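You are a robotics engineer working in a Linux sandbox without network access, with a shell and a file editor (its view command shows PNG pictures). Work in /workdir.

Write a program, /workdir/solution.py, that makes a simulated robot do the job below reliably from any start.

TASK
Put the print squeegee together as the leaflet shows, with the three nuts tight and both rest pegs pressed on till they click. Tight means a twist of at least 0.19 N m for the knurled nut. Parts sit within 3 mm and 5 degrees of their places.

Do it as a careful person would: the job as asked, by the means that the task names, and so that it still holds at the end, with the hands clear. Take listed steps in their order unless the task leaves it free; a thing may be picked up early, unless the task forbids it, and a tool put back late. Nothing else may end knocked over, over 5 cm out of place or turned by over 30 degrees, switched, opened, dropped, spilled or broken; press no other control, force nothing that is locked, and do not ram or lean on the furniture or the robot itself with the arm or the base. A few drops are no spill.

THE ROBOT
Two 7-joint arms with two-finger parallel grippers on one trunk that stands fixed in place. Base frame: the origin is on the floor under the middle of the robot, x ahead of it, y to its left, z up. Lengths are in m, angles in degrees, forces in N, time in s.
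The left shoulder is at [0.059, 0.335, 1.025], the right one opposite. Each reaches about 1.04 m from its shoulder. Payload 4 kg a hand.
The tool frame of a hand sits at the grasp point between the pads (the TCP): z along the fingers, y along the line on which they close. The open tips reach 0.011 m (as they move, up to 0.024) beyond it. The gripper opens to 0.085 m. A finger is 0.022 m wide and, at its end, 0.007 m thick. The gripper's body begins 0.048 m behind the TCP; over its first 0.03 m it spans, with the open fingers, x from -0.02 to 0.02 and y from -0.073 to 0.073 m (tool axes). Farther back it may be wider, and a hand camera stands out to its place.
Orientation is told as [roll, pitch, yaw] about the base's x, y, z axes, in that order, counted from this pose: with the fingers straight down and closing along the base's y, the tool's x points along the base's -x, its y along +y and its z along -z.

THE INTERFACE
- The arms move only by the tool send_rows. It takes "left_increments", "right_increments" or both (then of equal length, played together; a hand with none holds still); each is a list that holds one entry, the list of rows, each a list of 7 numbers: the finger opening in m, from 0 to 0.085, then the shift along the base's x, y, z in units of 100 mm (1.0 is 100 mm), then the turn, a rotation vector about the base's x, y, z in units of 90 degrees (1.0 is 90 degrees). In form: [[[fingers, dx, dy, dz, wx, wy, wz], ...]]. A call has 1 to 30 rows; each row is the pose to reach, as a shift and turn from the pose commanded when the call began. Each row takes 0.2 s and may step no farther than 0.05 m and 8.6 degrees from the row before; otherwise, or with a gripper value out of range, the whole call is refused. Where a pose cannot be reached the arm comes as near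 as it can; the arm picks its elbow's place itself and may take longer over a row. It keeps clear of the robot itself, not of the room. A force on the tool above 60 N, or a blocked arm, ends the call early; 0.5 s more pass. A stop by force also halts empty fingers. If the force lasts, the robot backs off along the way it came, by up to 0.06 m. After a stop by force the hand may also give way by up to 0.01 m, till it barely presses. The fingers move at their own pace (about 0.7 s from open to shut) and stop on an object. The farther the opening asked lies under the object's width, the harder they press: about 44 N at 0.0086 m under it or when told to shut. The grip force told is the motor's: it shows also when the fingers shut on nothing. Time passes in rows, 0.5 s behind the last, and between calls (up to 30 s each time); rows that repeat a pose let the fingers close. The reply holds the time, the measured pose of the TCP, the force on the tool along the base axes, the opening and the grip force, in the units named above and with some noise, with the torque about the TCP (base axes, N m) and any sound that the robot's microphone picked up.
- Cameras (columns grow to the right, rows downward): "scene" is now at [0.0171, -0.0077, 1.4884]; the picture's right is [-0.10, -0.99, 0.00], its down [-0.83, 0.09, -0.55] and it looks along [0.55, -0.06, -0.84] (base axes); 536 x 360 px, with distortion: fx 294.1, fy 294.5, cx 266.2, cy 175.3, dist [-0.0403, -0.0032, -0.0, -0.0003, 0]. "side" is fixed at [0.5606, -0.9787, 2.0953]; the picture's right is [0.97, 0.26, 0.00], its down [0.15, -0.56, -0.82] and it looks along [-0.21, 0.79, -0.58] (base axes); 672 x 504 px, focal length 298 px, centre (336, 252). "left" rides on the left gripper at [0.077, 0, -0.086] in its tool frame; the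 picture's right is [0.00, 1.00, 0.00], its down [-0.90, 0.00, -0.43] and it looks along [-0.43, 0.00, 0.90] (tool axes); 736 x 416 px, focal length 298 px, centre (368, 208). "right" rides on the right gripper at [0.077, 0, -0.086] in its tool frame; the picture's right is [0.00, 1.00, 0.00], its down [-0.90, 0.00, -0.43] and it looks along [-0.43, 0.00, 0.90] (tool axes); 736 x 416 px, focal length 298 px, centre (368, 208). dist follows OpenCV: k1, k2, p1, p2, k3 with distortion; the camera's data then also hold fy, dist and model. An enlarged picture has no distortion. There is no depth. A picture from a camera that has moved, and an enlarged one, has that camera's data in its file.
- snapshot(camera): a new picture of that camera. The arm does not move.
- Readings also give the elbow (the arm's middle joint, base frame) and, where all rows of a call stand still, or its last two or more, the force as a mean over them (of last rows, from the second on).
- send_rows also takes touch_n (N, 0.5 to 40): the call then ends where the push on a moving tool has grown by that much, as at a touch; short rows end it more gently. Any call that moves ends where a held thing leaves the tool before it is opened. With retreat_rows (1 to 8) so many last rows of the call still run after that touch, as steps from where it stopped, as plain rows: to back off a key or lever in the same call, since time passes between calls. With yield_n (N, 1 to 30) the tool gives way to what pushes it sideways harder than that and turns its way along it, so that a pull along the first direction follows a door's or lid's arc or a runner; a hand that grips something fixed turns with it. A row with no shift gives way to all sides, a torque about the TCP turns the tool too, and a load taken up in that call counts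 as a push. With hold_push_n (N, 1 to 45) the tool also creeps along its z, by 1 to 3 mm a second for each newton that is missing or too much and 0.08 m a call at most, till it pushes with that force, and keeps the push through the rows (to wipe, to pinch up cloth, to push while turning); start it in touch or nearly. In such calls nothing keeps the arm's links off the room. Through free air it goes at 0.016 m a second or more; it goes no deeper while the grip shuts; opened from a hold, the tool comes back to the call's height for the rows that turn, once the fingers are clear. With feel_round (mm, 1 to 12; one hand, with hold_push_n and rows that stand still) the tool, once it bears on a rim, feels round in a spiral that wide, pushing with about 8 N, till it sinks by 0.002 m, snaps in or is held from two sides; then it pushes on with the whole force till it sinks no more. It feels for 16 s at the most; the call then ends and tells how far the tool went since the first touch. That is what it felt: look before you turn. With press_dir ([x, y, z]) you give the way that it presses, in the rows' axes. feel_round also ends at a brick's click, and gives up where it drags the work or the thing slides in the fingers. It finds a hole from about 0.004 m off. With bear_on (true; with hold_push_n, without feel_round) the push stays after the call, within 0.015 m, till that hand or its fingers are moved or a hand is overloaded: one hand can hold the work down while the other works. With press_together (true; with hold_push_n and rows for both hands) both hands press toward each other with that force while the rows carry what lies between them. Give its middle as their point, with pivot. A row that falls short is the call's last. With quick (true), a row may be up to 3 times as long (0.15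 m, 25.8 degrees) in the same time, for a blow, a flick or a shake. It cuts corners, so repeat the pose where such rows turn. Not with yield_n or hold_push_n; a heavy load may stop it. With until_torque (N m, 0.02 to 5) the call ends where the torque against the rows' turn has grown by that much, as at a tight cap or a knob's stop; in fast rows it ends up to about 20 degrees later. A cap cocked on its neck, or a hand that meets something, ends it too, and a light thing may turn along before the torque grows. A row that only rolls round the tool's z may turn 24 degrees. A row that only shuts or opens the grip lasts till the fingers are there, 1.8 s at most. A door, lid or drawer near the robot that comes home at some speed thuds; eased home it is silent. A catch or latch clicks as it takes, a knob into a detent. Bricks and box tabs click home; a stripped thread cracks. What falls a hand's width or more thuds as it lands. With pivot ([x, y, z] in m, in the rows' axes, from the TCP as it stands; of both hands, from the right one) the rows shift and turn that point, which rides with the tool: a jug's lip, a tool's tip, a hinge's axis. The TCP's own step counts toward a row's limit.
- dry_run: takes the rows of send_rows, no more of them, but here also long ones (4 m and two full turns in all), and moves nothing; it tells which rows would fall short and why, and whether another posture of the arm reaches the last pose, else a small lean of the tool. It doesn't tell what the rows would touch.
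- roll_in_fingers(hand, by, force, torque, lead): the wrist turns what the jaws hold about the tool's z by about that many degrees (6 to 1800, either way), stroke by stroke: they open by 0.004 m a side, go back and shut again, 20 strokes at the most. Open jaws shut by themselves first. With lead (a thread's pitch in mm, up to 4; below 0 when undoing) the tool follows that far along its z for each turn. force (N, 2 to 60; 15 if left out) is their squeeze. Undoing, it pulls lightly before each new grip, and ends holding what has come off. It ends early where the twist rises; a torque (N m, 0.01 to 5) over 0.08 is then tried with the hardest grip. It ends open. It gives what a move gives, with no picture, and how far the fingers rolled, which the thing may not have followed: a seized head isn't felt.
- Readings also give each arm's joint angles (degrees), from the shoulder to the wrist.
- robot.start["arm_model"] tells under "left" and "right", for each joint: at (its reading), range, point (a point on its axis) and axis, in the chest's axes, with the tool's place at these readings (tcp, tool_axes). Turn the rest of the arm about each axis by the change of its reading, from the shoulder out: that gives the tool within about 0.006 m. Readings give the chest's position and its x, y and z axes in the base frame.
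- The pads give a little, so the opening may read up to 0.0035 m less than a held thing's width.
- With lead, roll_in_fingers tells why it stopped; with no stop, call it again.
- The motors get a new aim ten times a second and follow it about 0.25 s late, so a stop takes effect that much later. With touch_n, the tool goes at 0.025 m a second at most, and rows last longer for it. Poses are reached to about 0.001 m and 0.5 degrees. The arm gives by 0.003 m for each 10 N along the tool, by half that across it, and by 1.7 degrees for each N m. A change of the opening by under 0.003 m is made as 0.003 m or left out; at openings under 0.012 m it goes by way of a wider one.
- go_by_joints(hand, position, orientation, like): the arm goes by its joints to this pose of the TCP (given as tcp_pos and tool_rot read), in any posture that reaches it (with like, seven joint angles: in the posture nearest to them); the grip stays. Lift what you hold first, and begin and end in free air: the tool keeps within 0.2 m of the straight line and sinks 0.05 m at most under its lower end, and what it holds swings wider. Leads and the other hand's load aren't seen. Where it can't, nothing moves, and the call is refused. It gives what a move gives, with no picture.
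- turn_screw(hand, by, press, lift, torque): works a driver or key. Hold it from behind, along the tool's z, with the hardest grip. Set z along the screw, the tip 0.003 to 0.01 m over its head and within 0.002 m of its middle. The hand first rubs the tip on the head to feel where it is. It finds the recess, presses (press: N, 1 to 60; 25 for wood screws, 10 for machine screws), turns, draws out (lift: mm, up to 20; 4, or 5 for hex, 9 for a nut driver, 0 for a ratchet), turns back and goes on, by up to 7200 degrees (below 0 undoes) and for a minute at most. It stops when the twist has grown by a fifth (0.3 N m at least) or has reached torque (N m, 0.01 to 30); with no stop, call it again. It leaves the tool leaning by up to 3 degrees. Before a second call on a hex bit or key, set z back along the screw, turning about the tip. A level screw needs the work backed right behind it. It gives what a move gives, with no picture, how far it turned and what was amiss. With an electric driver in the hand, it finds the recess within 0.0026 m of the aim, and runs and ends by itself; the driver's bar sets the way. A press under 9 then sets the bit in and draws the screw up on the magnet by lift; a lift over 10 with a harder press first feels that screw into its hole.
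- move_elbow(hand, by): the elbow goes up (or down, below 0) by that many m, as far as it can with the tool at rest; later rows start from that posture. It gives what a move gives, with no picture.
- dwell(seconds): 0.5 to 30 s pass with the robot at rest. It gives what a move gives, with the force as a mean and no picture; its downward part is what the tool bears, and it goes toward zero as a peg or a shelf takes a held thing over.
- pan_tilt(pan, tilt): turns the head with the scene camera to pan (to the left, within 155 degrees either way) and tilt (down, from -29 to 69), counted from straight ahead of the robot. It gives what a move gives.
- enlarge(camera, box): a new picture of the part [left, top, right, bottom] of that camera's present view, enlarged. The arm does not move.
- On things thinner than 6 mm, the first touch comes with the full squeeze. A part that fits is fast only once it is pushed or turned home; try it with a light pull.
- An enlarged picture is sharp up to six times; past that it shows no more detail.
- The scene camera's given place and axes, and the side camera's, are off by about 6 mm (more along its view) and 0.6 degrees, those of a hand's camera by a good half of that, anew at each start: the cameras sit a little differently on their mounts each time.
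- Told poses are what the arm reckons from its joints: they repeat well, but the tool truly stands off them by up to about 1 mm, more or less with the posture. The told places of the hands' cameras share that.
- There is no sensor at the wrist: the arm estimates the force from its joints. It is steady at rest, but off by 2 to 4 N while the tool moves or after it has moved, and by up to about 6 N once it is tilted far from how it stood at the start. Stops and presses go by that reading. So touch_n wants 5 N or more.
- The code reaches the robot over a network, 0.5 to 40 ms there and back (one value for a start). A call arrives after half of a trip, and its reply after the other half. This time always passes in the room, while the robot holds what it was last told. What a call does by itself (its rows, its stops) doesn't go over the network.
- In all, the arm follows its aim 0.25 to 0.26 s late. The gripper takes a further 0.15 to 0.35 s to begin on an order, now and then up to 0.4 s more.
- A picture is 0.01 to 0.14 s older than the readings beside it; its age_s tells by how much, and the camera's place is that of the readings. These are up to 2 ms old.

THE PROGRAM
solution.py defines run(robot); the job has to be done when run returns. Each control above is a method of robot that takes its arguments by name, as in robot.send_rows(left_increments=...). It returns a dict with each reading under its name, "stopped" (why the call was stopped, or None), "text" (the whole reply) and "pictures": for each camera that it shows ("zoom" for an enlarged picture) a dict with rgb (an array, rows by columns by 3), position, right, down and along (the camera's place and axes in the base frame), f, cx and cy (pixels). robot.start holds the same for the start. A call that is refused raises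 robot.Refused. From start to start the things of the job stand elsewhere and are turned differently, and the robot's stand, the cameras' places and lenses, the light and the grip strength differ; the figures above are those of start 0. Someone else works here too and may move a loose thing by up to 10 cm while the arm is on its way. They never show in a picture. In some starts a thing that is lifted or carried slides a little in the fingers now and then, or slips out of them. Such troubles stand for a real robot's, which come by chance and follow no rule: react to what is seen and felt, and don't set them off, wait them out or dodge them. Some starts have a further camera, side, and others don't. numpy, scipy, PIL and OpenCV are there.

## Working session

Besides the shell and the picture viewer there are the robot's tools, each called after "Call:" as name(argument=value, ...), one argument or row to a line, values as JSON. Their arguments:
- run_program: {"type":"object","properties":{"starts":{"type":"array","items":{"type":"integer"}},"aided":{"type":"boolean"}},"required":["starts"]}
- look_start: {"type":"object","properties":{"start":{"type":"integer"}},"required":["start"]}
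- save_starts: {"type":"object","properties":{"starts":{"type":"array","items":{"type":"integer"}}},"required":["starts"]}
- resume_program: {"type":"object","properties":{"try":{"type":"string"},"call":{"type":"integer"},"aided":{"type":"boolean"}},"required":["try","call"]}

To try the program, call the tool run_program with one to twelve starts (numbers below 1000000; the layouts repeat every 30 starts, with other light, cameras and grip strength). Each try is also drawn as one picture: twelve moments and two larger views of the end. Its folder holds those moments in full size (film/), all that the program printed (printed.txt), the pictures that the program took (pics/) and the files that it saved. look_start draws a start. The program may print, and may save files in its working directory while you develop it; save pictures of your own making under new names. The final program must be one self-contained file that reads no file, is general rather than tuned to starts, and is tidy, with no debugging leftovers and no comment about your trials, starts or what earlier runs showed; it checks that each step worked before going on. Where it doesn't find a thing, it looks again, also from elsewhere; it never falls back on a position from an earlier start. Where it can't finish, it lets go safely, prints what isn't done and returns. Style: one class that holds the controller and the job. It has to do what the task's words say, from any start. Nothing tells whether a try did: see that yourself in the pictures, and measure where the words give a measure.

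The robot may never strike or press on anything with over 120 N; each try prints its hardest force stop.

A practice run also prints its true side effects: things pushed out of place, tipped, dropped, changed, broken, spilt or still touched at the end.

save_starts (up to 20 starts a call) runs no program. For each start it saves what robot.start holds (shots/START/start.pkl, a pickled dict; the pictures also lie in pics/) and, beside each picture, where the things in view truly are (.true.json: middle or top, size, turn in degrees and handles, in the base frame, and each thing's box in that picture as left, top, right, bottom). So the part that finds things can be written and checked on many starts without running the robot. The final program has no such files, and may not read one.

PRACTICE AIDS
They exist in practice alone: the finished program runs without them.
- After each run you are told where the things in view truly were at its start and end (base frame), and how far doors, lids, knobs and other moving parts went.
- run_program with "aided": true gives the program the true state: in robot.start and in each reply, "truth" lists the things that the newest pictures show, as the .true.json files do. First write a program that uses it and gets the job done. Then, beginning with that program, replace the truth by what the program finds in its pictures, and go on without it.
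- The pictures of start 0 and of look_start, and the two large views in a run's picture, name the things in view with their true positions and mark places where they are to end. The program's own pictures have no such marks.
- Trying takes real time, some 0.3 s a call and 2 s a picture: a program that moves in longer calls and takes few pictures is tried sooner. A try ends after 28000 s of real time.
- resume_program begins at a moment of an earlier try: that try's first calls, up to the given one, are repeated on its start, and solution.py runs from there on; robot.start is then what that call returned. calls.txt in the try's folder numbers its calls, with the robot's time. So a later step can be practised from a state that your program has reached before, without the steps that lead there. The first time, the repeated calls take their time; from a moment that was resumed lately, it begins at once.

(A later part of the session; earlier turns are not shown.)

```bash
cd /workdir && python3 dev/strip.py && cp dev/clean.py solution.py && md5sum solution.py && wc solution.py && cat src/0_head.py src/1_motion.py
```

```text
2019 lines False False
8d0401d96a7b26a1a3b4e1856dc0c6cd  solution.py
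  2019  13066 110514 solution.py
"""Puts the print squeegee together: rubber, clamp bar, three knurled nuts, two rest pegs.

Lengths are in mm and angles in degrees. A pose is a 4 x 4 matrix in the base frame.
The handle, the rubber and the bar have their x along the row of studs or holes, with the
middle one at the origin, and their y toward the handle's tube. Their z counts from the table
(handle) or from the top face (rubber, bar). A nut's or peg's z is its axis, from the open end.
"""
import itertools
from functools import lru_cache, partial
from types import SimpleNamespace

import cv2
import numpy as np
from scipy.optimize import least_squares
from scipy.spatial.transform import Rotation

HANDS = ("left", "right")
SIDE = {"left": 1, "right": -1}
FINGERS_DOWN = np.diag([-1.0, 1.0, -1.0, 1.0])
WIDE_OPEN = 85.0
FINGER_WIDTH = 22.0
UPPER_ARM, FOREARM, WRIST_BEHIND_TCP = 421.0, 314.0, 309.0
WRIST_MIDDLE = 40.0  # what the last joint reads where the wrist's roll counts as zero
PARKED_JOINTS = [-30.0, 16.0, -10.0, 103.0, 3.0, 61.0, 134.0]
MOUNT_DOUBT = (3, 3, 5, 0.35, 0.35, 0.35)  # how far a hand's camera may sit off its told place
POSE_DOUBT = (0.5, 0.5, 0.5, 0.06, 0.06, 0.06)  # how far the hand may stand off its told pose
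MARK_DOUBT = 0.12  # how well a picture shows where a point is
EASY_REACH = 707.0  # from the shoulder, on the level, with the fingers straight down

HALF_LENGTH = 125.0
STUDS = (-90.0, 0.0, 90.0)
PINS = (-45.0, 45.0)
PIN_Y = 38.0
POSTS = {"nut": [(x, 0.0) for x in STUDS], "peg": [(x, PIN_Y) for x in PINS]}
FLANGE_Y, TUBE_Y = (-15.0, 16.0), (16.0, 57.0)
FLANGE_TOP, TUBE_TOP, STUD_TOP, PIN_TOP = 8.0, 24.0, 30.0, 34.0
REST_TOP, CROSS_PIECES = 12.0, ((-66, -54), (54, 66))
BORE_RADIUS = 3.8
PLATES = {
    "rubber": SimpleNamespace(y=(-36.0, 14.0), thick=9.0, hole=3.5, seat=17.0),
    "bar": SimpleNamespace(y=(-14.0, 14.0), thick=7.0, hole=3.3, seat=24.0),
}
# Round parts, as (radius, height) pairs.
SHAPES = {
    "nut": ((7.7, 0.0), (12.1, 4.0), (12.1, 13.6), (11.75, 14.0)),
    "peg": ((8.3, 0.0), (9.0, 0.7), (9.0, 21.0), (6.0, 24.0)),
}
STANDING_GRIP = {"nut": 10.5, "peg": 17.0}  # fingertips below the top
TURNED_GAP = {"nut": 0.5, "peg": 3.0}  # under the fingertips, when a turned part meets the table
PLATE_SPARE, ROUND_SPARE, TIGHT_SPARE = 14.0, 11.0, 6.0  # how much wider than a part the jaws open
TURNING_TILTS = (54, -36)  # of the hand, before and after it turns a part by a right angle
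SEATS = {"nut": PLATES["bar"].seat, "peg": TUBE_TOP}
# How far the handle or a plate may be off along and about its own axes; a plate seen from afar is level or dropped.
FREEDOM = {
    "handle": (8, 8, 1.5, 0.01, 0.1, 4),
    "rubber": (8, 8, 6, 0.5, 2, 4),
    "bar": (8, 8, 6, 0.5, 2, 4),
    "level": (8, 8, 10, 0.1, 0.1, 3),
    "dropped": (10, 10, 12, 12, 6, 4),
}
# Things that stay where they are, as boxes in their own frames.
FIXTURES = {
    "rest of rubber": [(x, (-41, 19), (0, REST_TOP)) for x in CROSS_PIECES] + [((-54, 54), (-19, -3), (0, 2))],
    "rest of bar": [(x, (-22, 22), (0, REST_TOP)) for x in CROSS_PIECES] + [((-54, 54), (-8, 8), (0, 2))],
    "place for handle": [((-HALF_LENGTH, HALF_LENGTH), (PLATES["rubber"].y[0], TUBE_Y[1]), (-30, -12))],
    "leaflet": [((-216, 216), (-6, 120), (0, 288))],
    "turning hand": [((-r, r), (-r, r), z) for r, z in ((30, (0, 40)), (55, (40, 70)), (75, (70, 100)),
                                                        (102, (100, 200)), (60, (200, 450)))],
}
FINGER_ROOM = 23.0  # that a finger needs beside a plate
SHORT_DRAG, LONG_DRAG = 17.0, 28.0
LEAFLET_LEAN = 20.0
WORK_AREA = ((180, 1050), (-480, 450))
MAP_CELL = 4.0
PITCH = 1.0
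TIGHT_TORQUE, FIRM_TORQUE = 0.24, 0.4  # N m: the least that counts as tight, and the most that is asked for
ROUND_AREA = {"nut": 490, "peg": 560}  # as the head's camera sees them, in square mm
# Range of hue, least saturation and least brightness, against the table's grey.
COLOURS = {
    "rubber": [(95, 165, 0.14, 0)],
    "bar": [(200, 250, 0.42, 0)],
    "peg": [(335, 16, 0.42, 0)],
    "nut": [(28, 64, 0.48, 0), (50, 75, 0.17, 1.25)],  # brass, and the glare on it
}


def frame(position=(0, 0, 0), yaw=0.0, tilt=0.0):
    pose = np.eye(4)
    pose[:3, :3] = Rotation.from_euler("yz", [tilt, yaw], degrees=True).as_matrix()
    pose[:3, 3] = position
    return pose


def stance(position, yaw, tilt=0.0):
    """Pose of a hand whose jaws close level; a positive tilt raises its camera."""
    return frame(position, yaw, tilt) @ FINGERS_DOWN


def nudge(change):
    """Pose from a shift and a rotation vector, six numbers in all."""
    pose = frame(change[:3])
    pose[:3, :3] = Rotation.from_rotvec(change[3:], degrees=True).as_matrix()
    return pose


def difference(start, goal):
    """Shift and rotation vector, in the base's axes, from one pose to another."""
    turn = Rotation.from_matrix(goal[:3, :3] @ start[:3, :3].T)
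    return goal[:3, 3] - start[:3, 3], turn.as_rotvec(degrees=True)


def place(pose, points):
    return np.asarray(points, float) @ pose[:3, :3].T + pose[:3, 3]


def raised(pose, height):
    return frame((0, 0, height)) @ pose


def bearing(vector):
    return float(np.degrees(np.arctan2(vector[1], vector[0])))


def heading(pose):
    return bearing((pose[1, 1], -pose[0, 1]))


def lean(pose):
    return float(np.degrees(np.arccos(np.clip(pose[2, 2], -1, 1))))


def steady(pose):
    """Whether a round part at this pose stands on an end or lies on its side."""
    return abs((lean(pose) + 45) % 90 - 45) < 6


def corners(xs, ys, zs):
    return np.array(list(itertools.product(xs, ys, zs)), float)


def grown(points, margin):
    """Corners of the box round these points, made wider and longer by a margin."""
    return corners(*zip(points.min(0) - (margin, margin, 0), points.max(0) + (margin, margin, 0)))


def kind_of(name):
    return name.split()[0]


FOOTPRINT = corners((-HALF_LENGTH, HALF_LENGTH), (PLATES["rubber"].y[0], TUBE_Y[1]), (0, TUBE_TOP))
inverse, norm = np.linalg.inv, np.linalg.norm


class SqueegeeJob:
    def __init__(self, robot):
        self.robot = robot
        self.now = dict(robot.start)
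        self.jaws = {hand: WIDE_OPEN for hand in HANDS}
        self.lens = dict(robot.start["pictures"])
        self.mount = {hand: inverse(self.pose(hand)) @ self.told_camera(self.lens[hand]) for hand in HANDS}
        self.mount_error = {camera: np.eye(4) for camera in self.lens}
        self.shoulder = {
            hand: 1000 * (np.array(robot.start["arm_model"][hand]["point"][1]) @ np.array(robot.start["chest axes"])
                          + robot.start["chest position"])
            for hand in HANDS
        }
        self.held = {hand: None for hand in HANDS}
        self.table = self.bare = self.clutter = None
        self.parts = {}
        self.calibrated = {}
        self.upset = False
        self.drags = self.rescues = 0
        self.decoys = []
        self.unreached = []
        self.handled = set()
        self.fitted = set()
        self.done = set()

    # ---------------------------------------------------------------- moving

    @staticmethod
    def require(condition, trouble):
        if not condition:
            raise RuntimeError(trouble)

    def ask(self, control, **arguments):
        reply = getattr(self.robot, control)(**arguments)
        self.now.update(reply)
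        return reply

    def pose(self, hand):
        pose = frame(1000 * np.array(self.now[hand + "_tcp_pos"]))
        pose[:3, :3] = Rotation.from_euler("xyz", self.now[hand + "_tool_rot"], degrees=True).as_matrix()
        return pose @ FINGERS_DOWN

    def opening(self, hand):
        return 1000 * self.now[hand + "_gripper_width"]

    def rows(self, hand, steps):
        """Rows for a list of (shift, rotation vector) steps."""
        return {hand + "_increments": [[
            [self.jaws[hand] / 1000, *(float(v) / 100 for v in shift), *(float(v) / 90 for v in turn)]
            for shift, turn in steps
        ]]}

    def send(self, hand, steps, **options):
        return self.ask("send_rows", **self.rows(hand, steps), **options)

    def arm_joints(self, hand, pose):
        """Shoulder, elbow and wrist for a pose of the hand, with the elbow up and out."""
        shoulder, wrist = self.shoulder[hand], pose[:3, 3] - WRIST_BEHIND_TCP * pose[:3, 2]
        stretch = norm(wrist - shoulder)
        ahead = (wrist - shoulder) / stretch
        left = np.array([-ahead[1], ahead[0], 0]) / norm(ahead[:2])
        along = (UPPER_ARM ** 2 - FOREARM ** 2 + stretch ** 2) / (2 * stretch)
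        aside = np.sqrt(max(UPPER_ARM ** 2 - along ** 2, 0))
        elbow = shoulder + along * ahead + aside * (0.6 * np.cross(ahead, left) + 0.8 * SIDE[hand] * left)
        return shoulder, elbow, wrist

    def arm_shape(self, hand, pose):
        """The arm's stretch from shoulder to wrist, and the wrist's bend and roll."""
        shoulder, elbow, wrist = self.arm_joints(hand, pose)
        x, y, z = (wrist - elbow) @ pose[:3, :3] / norm(wrist - elbow)
        return norm(wrist - shoulder), np.degrees(np.arccos(z)), np.degrees(np.arctan2(y, x))

    def strain(self, hand, pose):
        """Above zero where the pose is out of the arm's comfortable reach; in mm or degrees."""
        stretch, bend, roll = self.arm_shape(hand, pose)
        height = (pose[2, 3] - WRIST_BEHIND_TCP * pose[2, 2] - self.shoulder[hand][2]) / stretch
        spread = min((UPPER_ARM ** 2 + stretch ** 2 - FOREARM ** 2) / (2 * UPPER_ARM * stretch), 1)
        steepness = np.degrees(np.arcsin(height) + np.arccos(spread))
        gaps = [difference(pose, missed) for other, missed in self.unreached if other == hand]
        misses = sum(norm(shift) < 45 and norm(turn) < 20 for shift, turn in gaps)
        limits = (stretch - 712, 285 - stretch, bend - 110, 20 - bend, abs(roll) - 168, steepness - 82)
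        return max(limits) + 15 * misses ** 2

    def is_flipped(self, hand):
        """Whether the wrist is bent the other way than it is when parked."""
        return self.now[hand + "_joint angles"][5] < 0

    def roll_needed(self, hand, goal):
        """By how much the wrist has to roll, between its stops, to get to this pose."""
        now, then = (self.arm_shape(hand, pose)[2] for pose in (self.pose(hand), goal))
        joint = SIDE[hand] * self.now[hand + "_joint angles"][6]
        overshoot = joint - (then - now) if self.is_flipped(hand) else joint + now - SIDE[hand] * WRIST_MIDDLE
        return then - now + 360 * round(overshoot / 360)

    @staticmethod
    def line(start, goal, pace, roll=0.0, turn_pace=7.5):
        """Evenly spaced poses up to the goal, turning the way round that comes nearest to this roll."""
        yaw = (heading(goal) - heading(start) - roll + 180) % 360 - 180 + roll
        shift = goal[:3, 3] - start[:3, 3]
        rest = difference(start, frame(yaw=-yaw) @ goal)[1]
        count = max(1, int(np.ceil(max(norm(shift) / pace, np.hypot(yaw, norm(rest) * 1.1) / turn_pace))))
        poses = []
        for share in np.arange(1, count + 1) / count:
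            pose = frame(yaw=share * yaw) @ nudge(np.r_[0, 0, 0, share * rest]) @ start
            pose[:3, 3] = start[:3, 3] + share * shift
            poses.append(pose)
        return poses

    def follow(self, hand, poses):
        """Plays the poses one to a row, as long as the hand keeps up. Tells whether it got near the last."""
        for first in range(0, len(poses), 20):
            self.check_hold(hand)
            before, some = poses[first - 1] if first else self.pose(hand), poses[first:first + 20]
            steps = [difference(before, pose) for pose in some]
            if first + 20 >= len(poses):
                steps.append(steps[-1])
            stopped = self.send(hand, steps)["stopped"]
            self.require(not stopped, f"the {hand} arm was stopped on its way: {stopped}")
            if not self.is_at(hand, some[-1], 4):
                return False
        return True

    def is_at(self, hand, pose, slack=1):
        shift, turn = difference(self.pose(hand), pose)
        return norm(shift) < 3 * slack and norm(turn) < 1.5 * slack

    def move(self, hand, goal, pace=30.0):
        return self.follow(hand, self.line(self.pose(hand), goal, pace, self.roll_needed(hand, goal)))

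    def give_up_on(self, hand, pose, trouble):
        """Marks a pose of the hand as one to be avoided."""
        self.note("SHORT", p6(pose @ FINGERS_DOWN), np.array(self.arm_shape(hand, pose)), self.now[hand + "_joint angles"], p6(self.pose(hand) @ FINGERS_DOWN))
        self.unreached.append((hand, pose))
        raise RuntimeError(trouble)

    def settle(self, hand, goal):
        """Brings the hand as near to the goal as the arm's steps of 1 mm and 0.5 degrees allow."""
        for _ in range(4):
            self.check_hold(hand)
            shift, turn = difference(self.pose(hand), goal)
            if norm(shift) > 30 or norm(turn) > 7:
                self.move(hand, goal)
                continue
            shift = np.where(np.abs(shift) > 0.55, np.round(shift), 0)
            turn = np.where(np.abs(turn) > 0.3, np.round(2 * turn) / 2, 0)
            if not shift.any() and not turn.any():
                break
            count = int(norm(shift) // 8) + 1
            self.send(hand, [(shift * min(i / count, 1), turn * min(i / count, 1)) for i in range(1, count + 2)])
        if not self.is_at(hand, goal):
            self.give_up_on(hand, goal, f"the {hand} arm does not reach its aim")

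    def lift(self, hand, height, pace=12.0, **options):
        """Goes straight up, or down if the height is below zero."""
        count = int(np.clip(np.ceil(abs(height) / pace), 1, 29))
        steps = [((0, 0, height * min(i / count, 1)), (0, 0, 0)) for i in range(1, count + 2)]
        return self.send(hand, steps, **options)

    def lower_to(self, hand, height, force=8.0, pace=2.0):
        """Sinks till the TCP is at that height or something stops it. Returns the height it is short by.

        The joints' friction can pass for a touch, so a stop counts only once a firmer try gets no farther.
        """
        for extra in (0, 3, 6, 9, 12):
            before = self.pose(hand)[2, 3]
            stopped = self.lift(hand, height - before, pace, touch_n=force + extra)["stopped"]
            now = self.pose(hand)[2, 3]
            if stopped: self.note("   touch", now - height, before - now, self.now[hand + "_ft_force"], [(k, self.now[k]) for k in self.now if "sound" in k or "hear" in k])
            if not stopped or now < height + 0.5 or (extra and before - now < 0.8):
                break
        return now - height

    def unwind(self, hand):
        """Rolls the wrist back from near its stop."""
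        angle = self.now[hand + "_joint angles"][6]
        if abs(angle) > 110:
            by = SIDE[hand] * (angle - np.sign(angle) * 60)
            count = int(abs(by) // 8) + 1
            self.send(hand, [((0, 0, 0), (0, 0, by * min(i / count, 1))) for i in range(1, count + 2)])

    def set_jaws(self, hand, opening):
        self.jaws[hand] = float(np.clip(opening, 0, WIDE_OPEN))
        self.send(hand, [((0, 0, 0), (0, 0, 0))] * 2)
        return self.opening(hand)

    @staticmethod
    def tip_reach(opening):
        """How far the fingertips stand beyond the TCP at this opening."""
        return np.sqrt(57.5 ** 2 - (opening / 2 - 5.5) ** 2) - 33.1
```

```bash
cd /workdir && cat src/3_plan.py src/7_fit.py
```

```text
    # ---------------------------------------------------------------- room for the hands

    def finger_boxes(self, opening):
        """Corners of the fingers' pads, backings and links and of the palm, in the tool frame."""
        tip, inner = self.tip_reach(opening), opening / 2
        boxes = [corners((-20, 20), (-40, 40), (-100, -48))]
        for side in (-1, 1):
            boxes.append(corners((-11.5, 11.5), (side * inner, side * (inner + 7.5)), (tip - 40, tip)))
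            boxes.append(corners((-7, 7), (side * inner, side * (inner + 14.7)), (tip - 40, tip - 5.5)))
            knuckle = corners((-14, 14), (side * inner, side * (inner + 31)), (tip - 56, tip - 39))
            link = corners((-20, 20), (side * 12, side * 68), (-63 - opening / 3, 0))
            link[1::2] = knuckle[::2]
            boxes += [knuckle, link]
        return boxes

    @staticmethod
    def skin(box, spacing):
        """Points over the faces of a body with eight corners."""
        counts = [int(norm(box[step] - box[0]) / spacing) + 2 for step in (4, 2, 1)]
        shares = corners(*(np.linspace(0, 1, count) for count in counts))
        shares = shares[((shares == 0) | (shares == 1)).any(1)]
        return np.prod(1 - np.abs(shares[:, None] - corners((0, 1), (0, 1), (0, 1))), axis=2) @ box

    @lru_cache(maxsize=64)
    def hand_points(self, opening):
        """Points over the whole hand, with its camera and the wrist, in the tool frame."""
        boxes = self.finger_boxes(opening) + [
            corners((64, 100), (-14, 14), (-118, -83)),
            corners((35, 80), (-48, 48), (-172, -134)),
            corners((-56, -35), (-20, 20), (-123, -84)),
        ]
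        wrist = [self.ring((0, 0, z), 39 if z > -160 else 48, 14)[:, :3] for z in range(-100, -360, -28)]
        return np.vstack([self.skin(box, 6 if box[:, 2].max() > 0 else 16) for box in boxes] + wrist)

    @staticmethod
    def plate_box(name):
        return corners((-HALF_LENGTH, HALF_LENGTH), PLATES[name].y, (-PLATES[name].thick, 0))

    def handle_boxes(self):
        """The handle with all that has been fitted to it, in the handle's frame."""
        ends = (-HALF_LENGTH, HALF_LENGTH)
        boxes = [corners(ends, FLANGE_Y, (0, FLANGE_TOP)), corners(ends, TUBE_Y, (0, TUBE_TOP))]
        boxes += [self.plate_box(name) + (0, 0, PLATES[name].seat) for name in PLATES if name in self.fitted]
        for kind, x, y, top in [("nut", x, 0, STUD_TOP) for x in STUDS] + [("peg", x, PIN_Y, PIN_TOP) for x in PINS]:
            radius = 3
            if (kind, x) in self.fitted:
                radius, top = SHAPES[kind][1][0], SEATS[kind] + SHAPES[kind][-1][1]
            boxes.append(corners((x - radius, x + radius), (y - radius, y + radius), (0, top)))
        return boxes

    def part_boxes(self, name):
        kind = kind_of(name)
        if kind == "handle":
            return self.handle_boxes()
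        if kind in PLATES:
            return [self.plate_box(kind)]
        if kind in SHAPES:
            radius, height = SHAPES[kind][1][0], SHAPES[kind][-1][1]
            return [corners((-radius, radius), (-radius, radius), (0, height))]
        return [corners(*box) for box in FIXTURES[name]]

    def extent(self, name, margin):
        """Corners of a box round a part, in its own frame."""
        return grown(np.vstack(self.part_boxes(name)), margin)

    @staticmethod
    def as_obstacles(pose, boxes):
        """Each box of a thing at this pose, as the way into the box's frame and its half sizes."""
        return [(inverse(pose @ frame(box.mean(0))), np.ptp(box, axis=0) / 2) for box in boxes]

    def obstacles(self, without=()):
        carried = [held.name for held in self.held.values() if held]
        return [obstacle for name, pose in self.parts.items() if name not in without and name not in carried
                for obstacle in self.as_obstacles(pose, self.part_boxes(name))]

    @staticmethod
    def clearance(points, obstacles):
        """The least distance from the points to the obstacles; below zero inside one."""
        least = 100.0
        for into, half in obstacles:
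            beyond = np.abs(place(into, points)) - half
            inside = beyond.max(1).min()
            if inside < least:
                least = min(least, inside if inside < 0 else norm(np.maximum(beyond, 0), axis=1).min())
        return least

    def loaded_hand(self, hand):
        """Points over the hand as it is now and over what it holds, in the tool frame."""
        points = [self.hand_points(max(self.opening(hand), self.jaws[hand]))]
        if self.held[hand]:
            points += [place(self.held[hand].pose, self.skin(box, 12)) for box in self.part_boxes(self.held[hand].name)]
        return np.vstack(points)

    def route(self, hand, goal):
        """Poses that take the hand to the goal over the things on the table, by the lowest way that is clear."""
        start, points, obstacles = self.pose(hand), self.loaded_hand(hand), self.obstacles()
        pace = 25.0 if self.held[hand] else 40.0
        lowest = [place(pose, points)[:, 2].min() - self.table for pose in (start, goal)]
        back = np.r_[self.shoulder[hand][:2] - (start[:2, 3] + goal[:2, 3]) / 2, 0]
        routes = []
        for height, retreat in ((0, 0), (45, 0), (60, 0), (100, 0), (60, 70), (120, 70), (140, 150), (250, 200)):
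            high = [raised(pose, max(0, height - low)) for pose, low in zip((start, goal), lowest)]
            over = self.line(*high, pace, self.roll_needed(hand, goal))
            for share, pose in zip(np.linspace(0, 1, len(over) + 1)[1:], over):
                pose[:3, 3] += back / norm(back) * retreat * np.sin(np.pi * share)
            room = min(self.clearance(place(pose, points), obstacles) for pose in high + over)
            ends = min(self.clearance(place(pose, points), obstacles) for pose in (start, goal))
            floor = min(place(pose, points)[:, 2].min() for pose in high + over) - self.table
            strain = max(max(self.arm_shape(hand, pose)[0] for pose in over) - 725, 0)
            routes.append((min(room, floor, 14, ends + 10) - strain / 3 - len(routes) / 10, high, over))
            if min(room, floor) >= 14 and not strain:
                break
        _, high, over = max(routes, key=lambda route: route[0])
        poses = [start]
        for pose in [high[0]] + over + [goal]:
            if norm(pose - poses[-1]) > 1e-6:
                poses += self.line(poses[-1], pose, pace * 1.2, turn_pace=8.2)
        return poses[1:] or [goal]

    def travel(self, hand, goal):
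        if not any(self.follow(hand, self.route(hand, goal)) for _ in range(2)):
            self.give_up_on(hand, goal, f"the {hand} arm does not get to its aim")

    def park(self, hand):
        """Takes the hand back beside the trunk, out of the other's way and of the head camera's sight."""
        home = stance((410, 500 * SIDE[hand], self.shoulder[hand][2] - 55), 70 * SIDE[hand])
        if self.is_at(hand, home, 4):
            return
        if self.table is None or not self.follow(hand, self.route(hand, home)):
            self.lift(hand, max(0, home[2, 3] - self.pose(hand)[2, 3]), 30)
            self.move(hand, home, 40)
        twisted = np.abs(np.subtract(self.now[hand + "_joint angles"], PARKED_JOINTS)).max() > 75
        if twisted or not self.is_at(hand, home, 4):
            self.note("UNFLIP", self.now[hand + "_joint angles"], p6(self.pose(hand) @ FINGERS_DOWN))
            self.attempt(partial(self.ask, "go_by_joints", hand=hand, position=(home[:3, 3] / 1000).tolist(),
                                 orientation=[0, 0, heading(home)], like=PARKED_JOINTS))

    def use(self, hand):
        """Gets the other hand out of the way, and this one, if empty, into its usual posture."""
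        for other in HANDS:
            if other != hand or (self.is_flipped(hand) and not self.held[hand]):
                self.park(other)

    def viewpoint(self, hand, near, points, heights):
        """A clear pose, turned like the given one and close above it, from which the camera sees most of the points."""
        body, obstacles = self.loaded_hand(hand), self.obstacles()
        blinds = self.finger_boxes(self.jaws[hand] if not self.held[hand] else self.opening(hand))
        if self.held[hand]:
            blinds += [place(self.held[hand].pose, box) for box in self.part_boxes(self.held[hand].name)]
        view = self.expected_view(hand, np.eye(4))
        self.hide(view, np.eye(4), blinds)
        options = []
        for x, y, z in corners((0, -25, -50, -80, 30), (0, -35, 35, -65, 65), heights):
            pose = frame(place(frame(yaw=heading(near)), (x, y, z))) @ near
            seen = self.in_sight(view, self.project(view, place(inverse(pose), points))).mean()
            options.append((100 * seen - norm((x, y, z)) / 10 - max(self.strain(hand, pose), 0), pose))
        options.sort(key=lambda option: -option[0])
        for _, pose in options:
            if self.clearance(place(pose, body), obstacles) > 10:
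                return pose
        return raised(near, max(heights))

    # ---------------------------------------------------------------- the nuts and pegs

    def upright_pose(self, hand, point, roll):
        """The hand's pose, straight down with its TCP over a point, at about this roll of the wrist."""
        poses = [stance(point, yaw) for yaw in range(-180, 180, 15)]
        return min(poses, key=lambda pose: abs(self.arm_shape(hand, pose)[2] - roll))

    def post_effort(self, hand, x, y):
        return self.effort(hand, self.upright_pose(hand, place(self.parts["handle"], (x, y, PIN_TOP)), 0))

    def bring_over(self, hand, x, y, top, roll):
        """Brings the held nut or peg just above a stud or pin. Returns the TCP's height over the part's foot."""
        held = self.held[hand]
        yaw = heading(self.upright_pose(hand, place(self.parts["handle"], (x, y, 55)), roll))

        def over(gap):
            tool = stance(place(self.parts["handle"], (x, y, top + gap)), yaw)
            return tool @ frame(-held.pose[:3, 3])

        focus = corners((x - 9, x + 9), (y - 9, y + 9), (TUBE_TOP, top))
        self.inspect(hand, "handle", over(0), focus=focus)
        view = self.look_past(hand, place(self.parts["handle"], focus))
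        outline = partial(self.post_outline, x, y, TUBE_TOP, top, spacing=0.35)
        found, match = self.fit([view], outline, self.parts["handle"], (1, 1, 0, 0, 0, 0), (1.2, 0.8, 0.5))
        self.note("inspect", "handle", match, view, found, self.parts["handle"])
        if match > 0.6:
            self.parts["handle"] = found
        self.travel(hand, over(10))
        self.measure_hold(hand)
        self.require(lean(stance((0, 0, 0), 0) @ held.pose) < 5 and norm(held.pose[:2, 3]) < 4,
                     f"the {held.name} sits askew in the fingers")
        self.settle(hand, over(5))
        self.note("aim", difference(self.pose(hand), over(5)), "hold", held.pose[:3, 3], np.array(self.arm_shape(hand, self.pose(hand))), self.now[hand + "_joint angles"])
        return held.pose[2, 3]

    def arm_gap(self, poses):
        """The least distance between the middles of the two arms, with the hands at these poses."""
        left, right = (np.vstack([np.linspace(start, end, 8) for start, end in itertools.pairwise(
            (*self.arm_joints(hand, poses[hand]), place(poses[hand], (0, 0, -200))))]) for hand in HANDS)
        return norm(left[:, None] - right, axis=2).min()

    def plan_hold(self, worker, holder, x):
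        """Cost and pose of the hand that bears on the handle, clear of the arm that turns the nut on this stud."""
        handle, body = self.parts["handle"], self.hand_points(0)
        swept = self.as_obstacles(handle @ frame((x, 0, SEATS["nut"])), self.part_boxes("turning hand"))
        turning, options = stance(place(handle, (x, 0, 55)), 0), []
        spots, tilts = [spot for spot in (-112, -80, 10, 80, 112) if abs(spot - x) > 90], (24, 32, 40, 46)
        for spot, aside, tilt, spin in itertools.product(spots, range(-60, 61, 30), tilts, range(0, 360, 30)):
            pose = frame(yaw=heading(handle) + aside, tilt=tilt * np.sign(spot - x)) @ stance((0, 0, 0), spin)
            tips = place(pose, corners((-FINGER_WIDTH / 2, FINGER_WIDTH / 2), (-7, 7), [self.tip_reach(0)]))
            pose[:3, 3] = place(handle, (spot, 36, TUBE_TOP)) - tips[tips[:, 2] < tips[:, 2].min() + 0.1].mean(0)
            if self.effort(holder, pose) < np.inf:
                gap = self.arm_gap({worker: turning, holder: pose})
                room = min(self.clearance(place(pose, body), swept), gap - 160, 55)
                options.append((self.effort(holder, pose) - room + tilt / 5 + (spin % 90 > 0) * 2, room, pose))
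        for cost, room, pose in sorted(options, key=lambda option: option[0]):
            if room > 20 and self.room_at(raised(pose, 6), 0) > 4:
                return cost, pose
        return np.inf, None

    def plan_nut(self, x):
        """The hand that turns the nut on this stud, and the one that holds the handle meanwhile."""
        def cost(hands):
            grips = (self.upright_grip(hands[0], name) for name in self.loose("nut"))
            fetches = ("nut", x) in self.fitted or any(grip is not None for grip in grips)
            return self.post_effort(hands[0], x, 0) + self.plan_hold(*hands, x)[0] + 15 * (not fetches)

        least, hands = min((cost(hands), hands) for hands in (HANDS, HANDS[::-1]))
        self.require(least < np.inf, "the hands have no room at the stud")
        return hands

    def height_on_post(self, hand, kind, x, y, near):
        """How far above its seat the nut or peg on this post sits."""
        focus = corners((x - 16, x + 16), (y - 16, y + 16), (SEATS[kind], SEATS[kind] + 28))
        self.jaws[hand] = WIDE_OPEN
        self.inspect(hand, "handle", near, focus=focus)
        handle, outline = self.parts["handle"], self.outline_of(kind)
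        view = self.look(hand, place(handle, focus))
        seats = [handle @ frame((x, y, SEATS[kind] + height)) for height in (0, 3, 6, 9)]
        found, match = max((self.fit([view], outline, seat, (0.3, 0.3, 3, 0, 0, 0)) for seat in seats),
                           key=lambda fit: fit[1])
        self.note("inspect", kind, match, view, found, seats[0])
        if match < 0.6:
            self.fitted.remove((kind, x))
            raise RuntimeError(f"the {kind} did not stay on")
        return found[2, 3] - seats[0][2, 3]

    def hold_handle(self, worker, holder, x):
        _, pose = self.plan_hold(worker, holder, x)
        self.require(pose is not None, "no hand can hold the handle")
        self.parts["turning hand"] = self.parts["handle"] @ frame((x, 0, SEATS["nut"]))
        gap = self.touch_down(holder, pose)
        self.note("hold at", gap, self.arm_gap({h: self.pose(h) for h in HANDS}), np.array(self.arm_shape(holder, self.pose(holder))))
        self.require(-6.5 < gap < 4.5, "the fingers did not find the handle's top")
        self.send(holder, [((0, 0, 0), (0, 0, 0))] * 5, hold_push_n=12, press_dir=[0, 0, -1], bear_on=True)

    def roll(self, hand, by, **options):
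        """Turns the nut between the fingers. Returns how far they rolled, or None if they were stopped."""
        reply = self.ask("roll_in_fingers", hand=hand, by=by, lead=PITCH, **options)
        self.note("roll", by, options, R(reply, hand), self.now[hand + "_joint angles"])
        self.jaws[hand] = self.opening(hand)
        return None if reply["stopped"] else reply.get("fingers rolled", 0)

    def run_down(self, hand, height):
        """Turns a nut that is this far above the bar till it gets hard to turn."""
        left = 360 * (height / PITCH + 2.5)
        while left > 30:
            rolled = self.roll(hand, int(min(left, 1080)), torque=TIGHT_TORQUE)
            if rolled is None:
                break
            left -= max(rolled, 120)

    def wring(self, hand, tool, torque):
        """One slow stroke with the hardest grip on a seated nut. Tells whether the twist rose to that torque."""
        self.settle(hand, tool)
        self.set_jaws(hand, 0)
        steps = [((0, 0, 0), (0, 0, -2.5 * i)) for i in range(1, 25)]
        stopped = self.send(hand, steps, until_torque=torque)["stopped"]
        self.note("wring", torque, (stopped or "-")[:18], self.opening(hand), self.now[hand + "_torque"], self.now.get("heard"))
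        self.set_jaws(hand, self.width_of("nut") + ROUND_SPARE)
        return "torque" in (stopped or "")

    def tighten(self, hand, tool):
        """Brings a seated nut to the tight torque, and on toward the firm one as far as the pads hold."""
        if not any(self.wring(hand, tool, TIGHT_TORQUE) for _ in range(5)):
            return False
        for _ in range(3):
            self.wring(hand, tool, FIRM_TORQUE)
        return True

    def start_nut(self, hand, x):
        """Sets a nut on the stud and gives it the first turn."""
        name = self.take_upright(hand, "nut")
        for _ in range(3):
            on_stud = self.bring_over(hand, x, 0, STUD_TOP, 100) + self.parts["handle"][2, 3] + STUD_TOP
            gap = self.lower_to(hand, on_stud - 8, 6, 1) - 8
            self.note("on stud", gap, self.now[hand + "_ft_force"])
            self.check_hold(hand)
            if -3.7 < gap < 3:
                self.held[hand] = None
                del self.parts[name]
                self.fitted.add(("nut", x))
                self.roll(hand, 360)
                self.lift(hand, 30)
                self.unwind(hand)
                return
            self.lift(hand, 20)
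        raise RuntimeError("the nut does not find the stud")

    def fit_nut(self, x):
        worker, holder = self.plan_nut(x)
        if ("nut", x) not in self.fitted:
            self.start_nut(worker, x)
        self.use(worker)

        def round_nut(height):
            top = place(self.parts["handle"], (x, 0, SEATS["nut"] + height + SHAPES["nut"][-1][1]))
            return self.grip("nut", top, heading(self.upright_pose(worker, top, 100)), 0, STANDING_GRIP["nut"] - 1)

        height = self.height_on_post(worker, "nut", x, 0, round_nut(5))
        tool = round_nut(max(height, 0))
        self.jaws[worker] = self.width_of("nut") + ROUND_SPARE
        self.travel(worker, raised(tool, 20))
        self.settle(worker, raised(tool, 20))
        self.require(self.lower_to(worker, tool[2, 3], pace=3) < 2, "the fingers met something over the nut")
        self.hold_handle(worker, holder, x)
        self.run_down(worker, height)
        tight = self.tighten(worker, round_nut(0))
        self.lift(holder, 30)
        self.lift(worker, 30)
        self.park(holder)
        del self.parts["turning hand"]
        self.unwind(worker)
        self.require(self.height_on_post(worker, "nut", x, 0, tool) < 2, "the nut is not down on the bar")
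        self.require(tight, "the nut does not come tight")

    def push_peg(self, hand, x):
        """Slides a peg over the pin and pushes it down."""
        name = self.take_upright(hand, "peg")
        for _ in range(3):
            seated = self.bring_over(hand, x, PIN_Y, PIN_TOP, 0) + self.parts["handle"][2, 3] + SEATS["peg"]
            gap = self.lower_to(hand, seated - 4, 7, 1) - 4
            self.note("on pin", gap)
            self.check_hold(hand)
            if -2.5 < gap < 7:
                reply = self.lift(hand, -gap - 6, 1, touch_n=24)
                self.note("pushed", self.pose(hand)[2, 3] - seated, self.now[hand + "_ft_force"], reply.get("heard"))
                self.lift(hand, 4)
                self.release(hand)
                del self.parts[name]
                self.fitted.add(("peg", x))
                return
            self.lift(hand, 20)
        raise RuntimeError("the peg does not find the pin")

    def fit_peg(self, x):
        pin = place(self.parts["handle"], (x, PIN_Y, PIN_TOP))
        hand = min(HANDS, key=lambda hand: (self.post_effort(hand, x, PIN_Y), norm(pin - self.shoulder[hand])))
        if ("peg", x) not in self.fitted:
            self.push_peg(hand, x)
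        self.use(hand)
        top = (x, PIN_Y, SEATS["peg"] + SHAPES["peg"][-1][1])
        near = self.upright_pose(hand, place(self.parts["handle"], top), 0)
        self.height_on_post(hand, "peg", x, PIN_Y, near)
        on_peg = self.press_on(hand, place(self.parts["handle"], top), heading(near), [22, 38])
        on_tube = self.press_on(hand, place(self.parts["handle"], (x / 4, PIN_Y, TUBE_TOP)), heading(near), [12])
        self.note("peg gap", on_peg - on_tube)
        self.require(-4 < on_peg - on_tube < 1.8, "the peg is not home")
```

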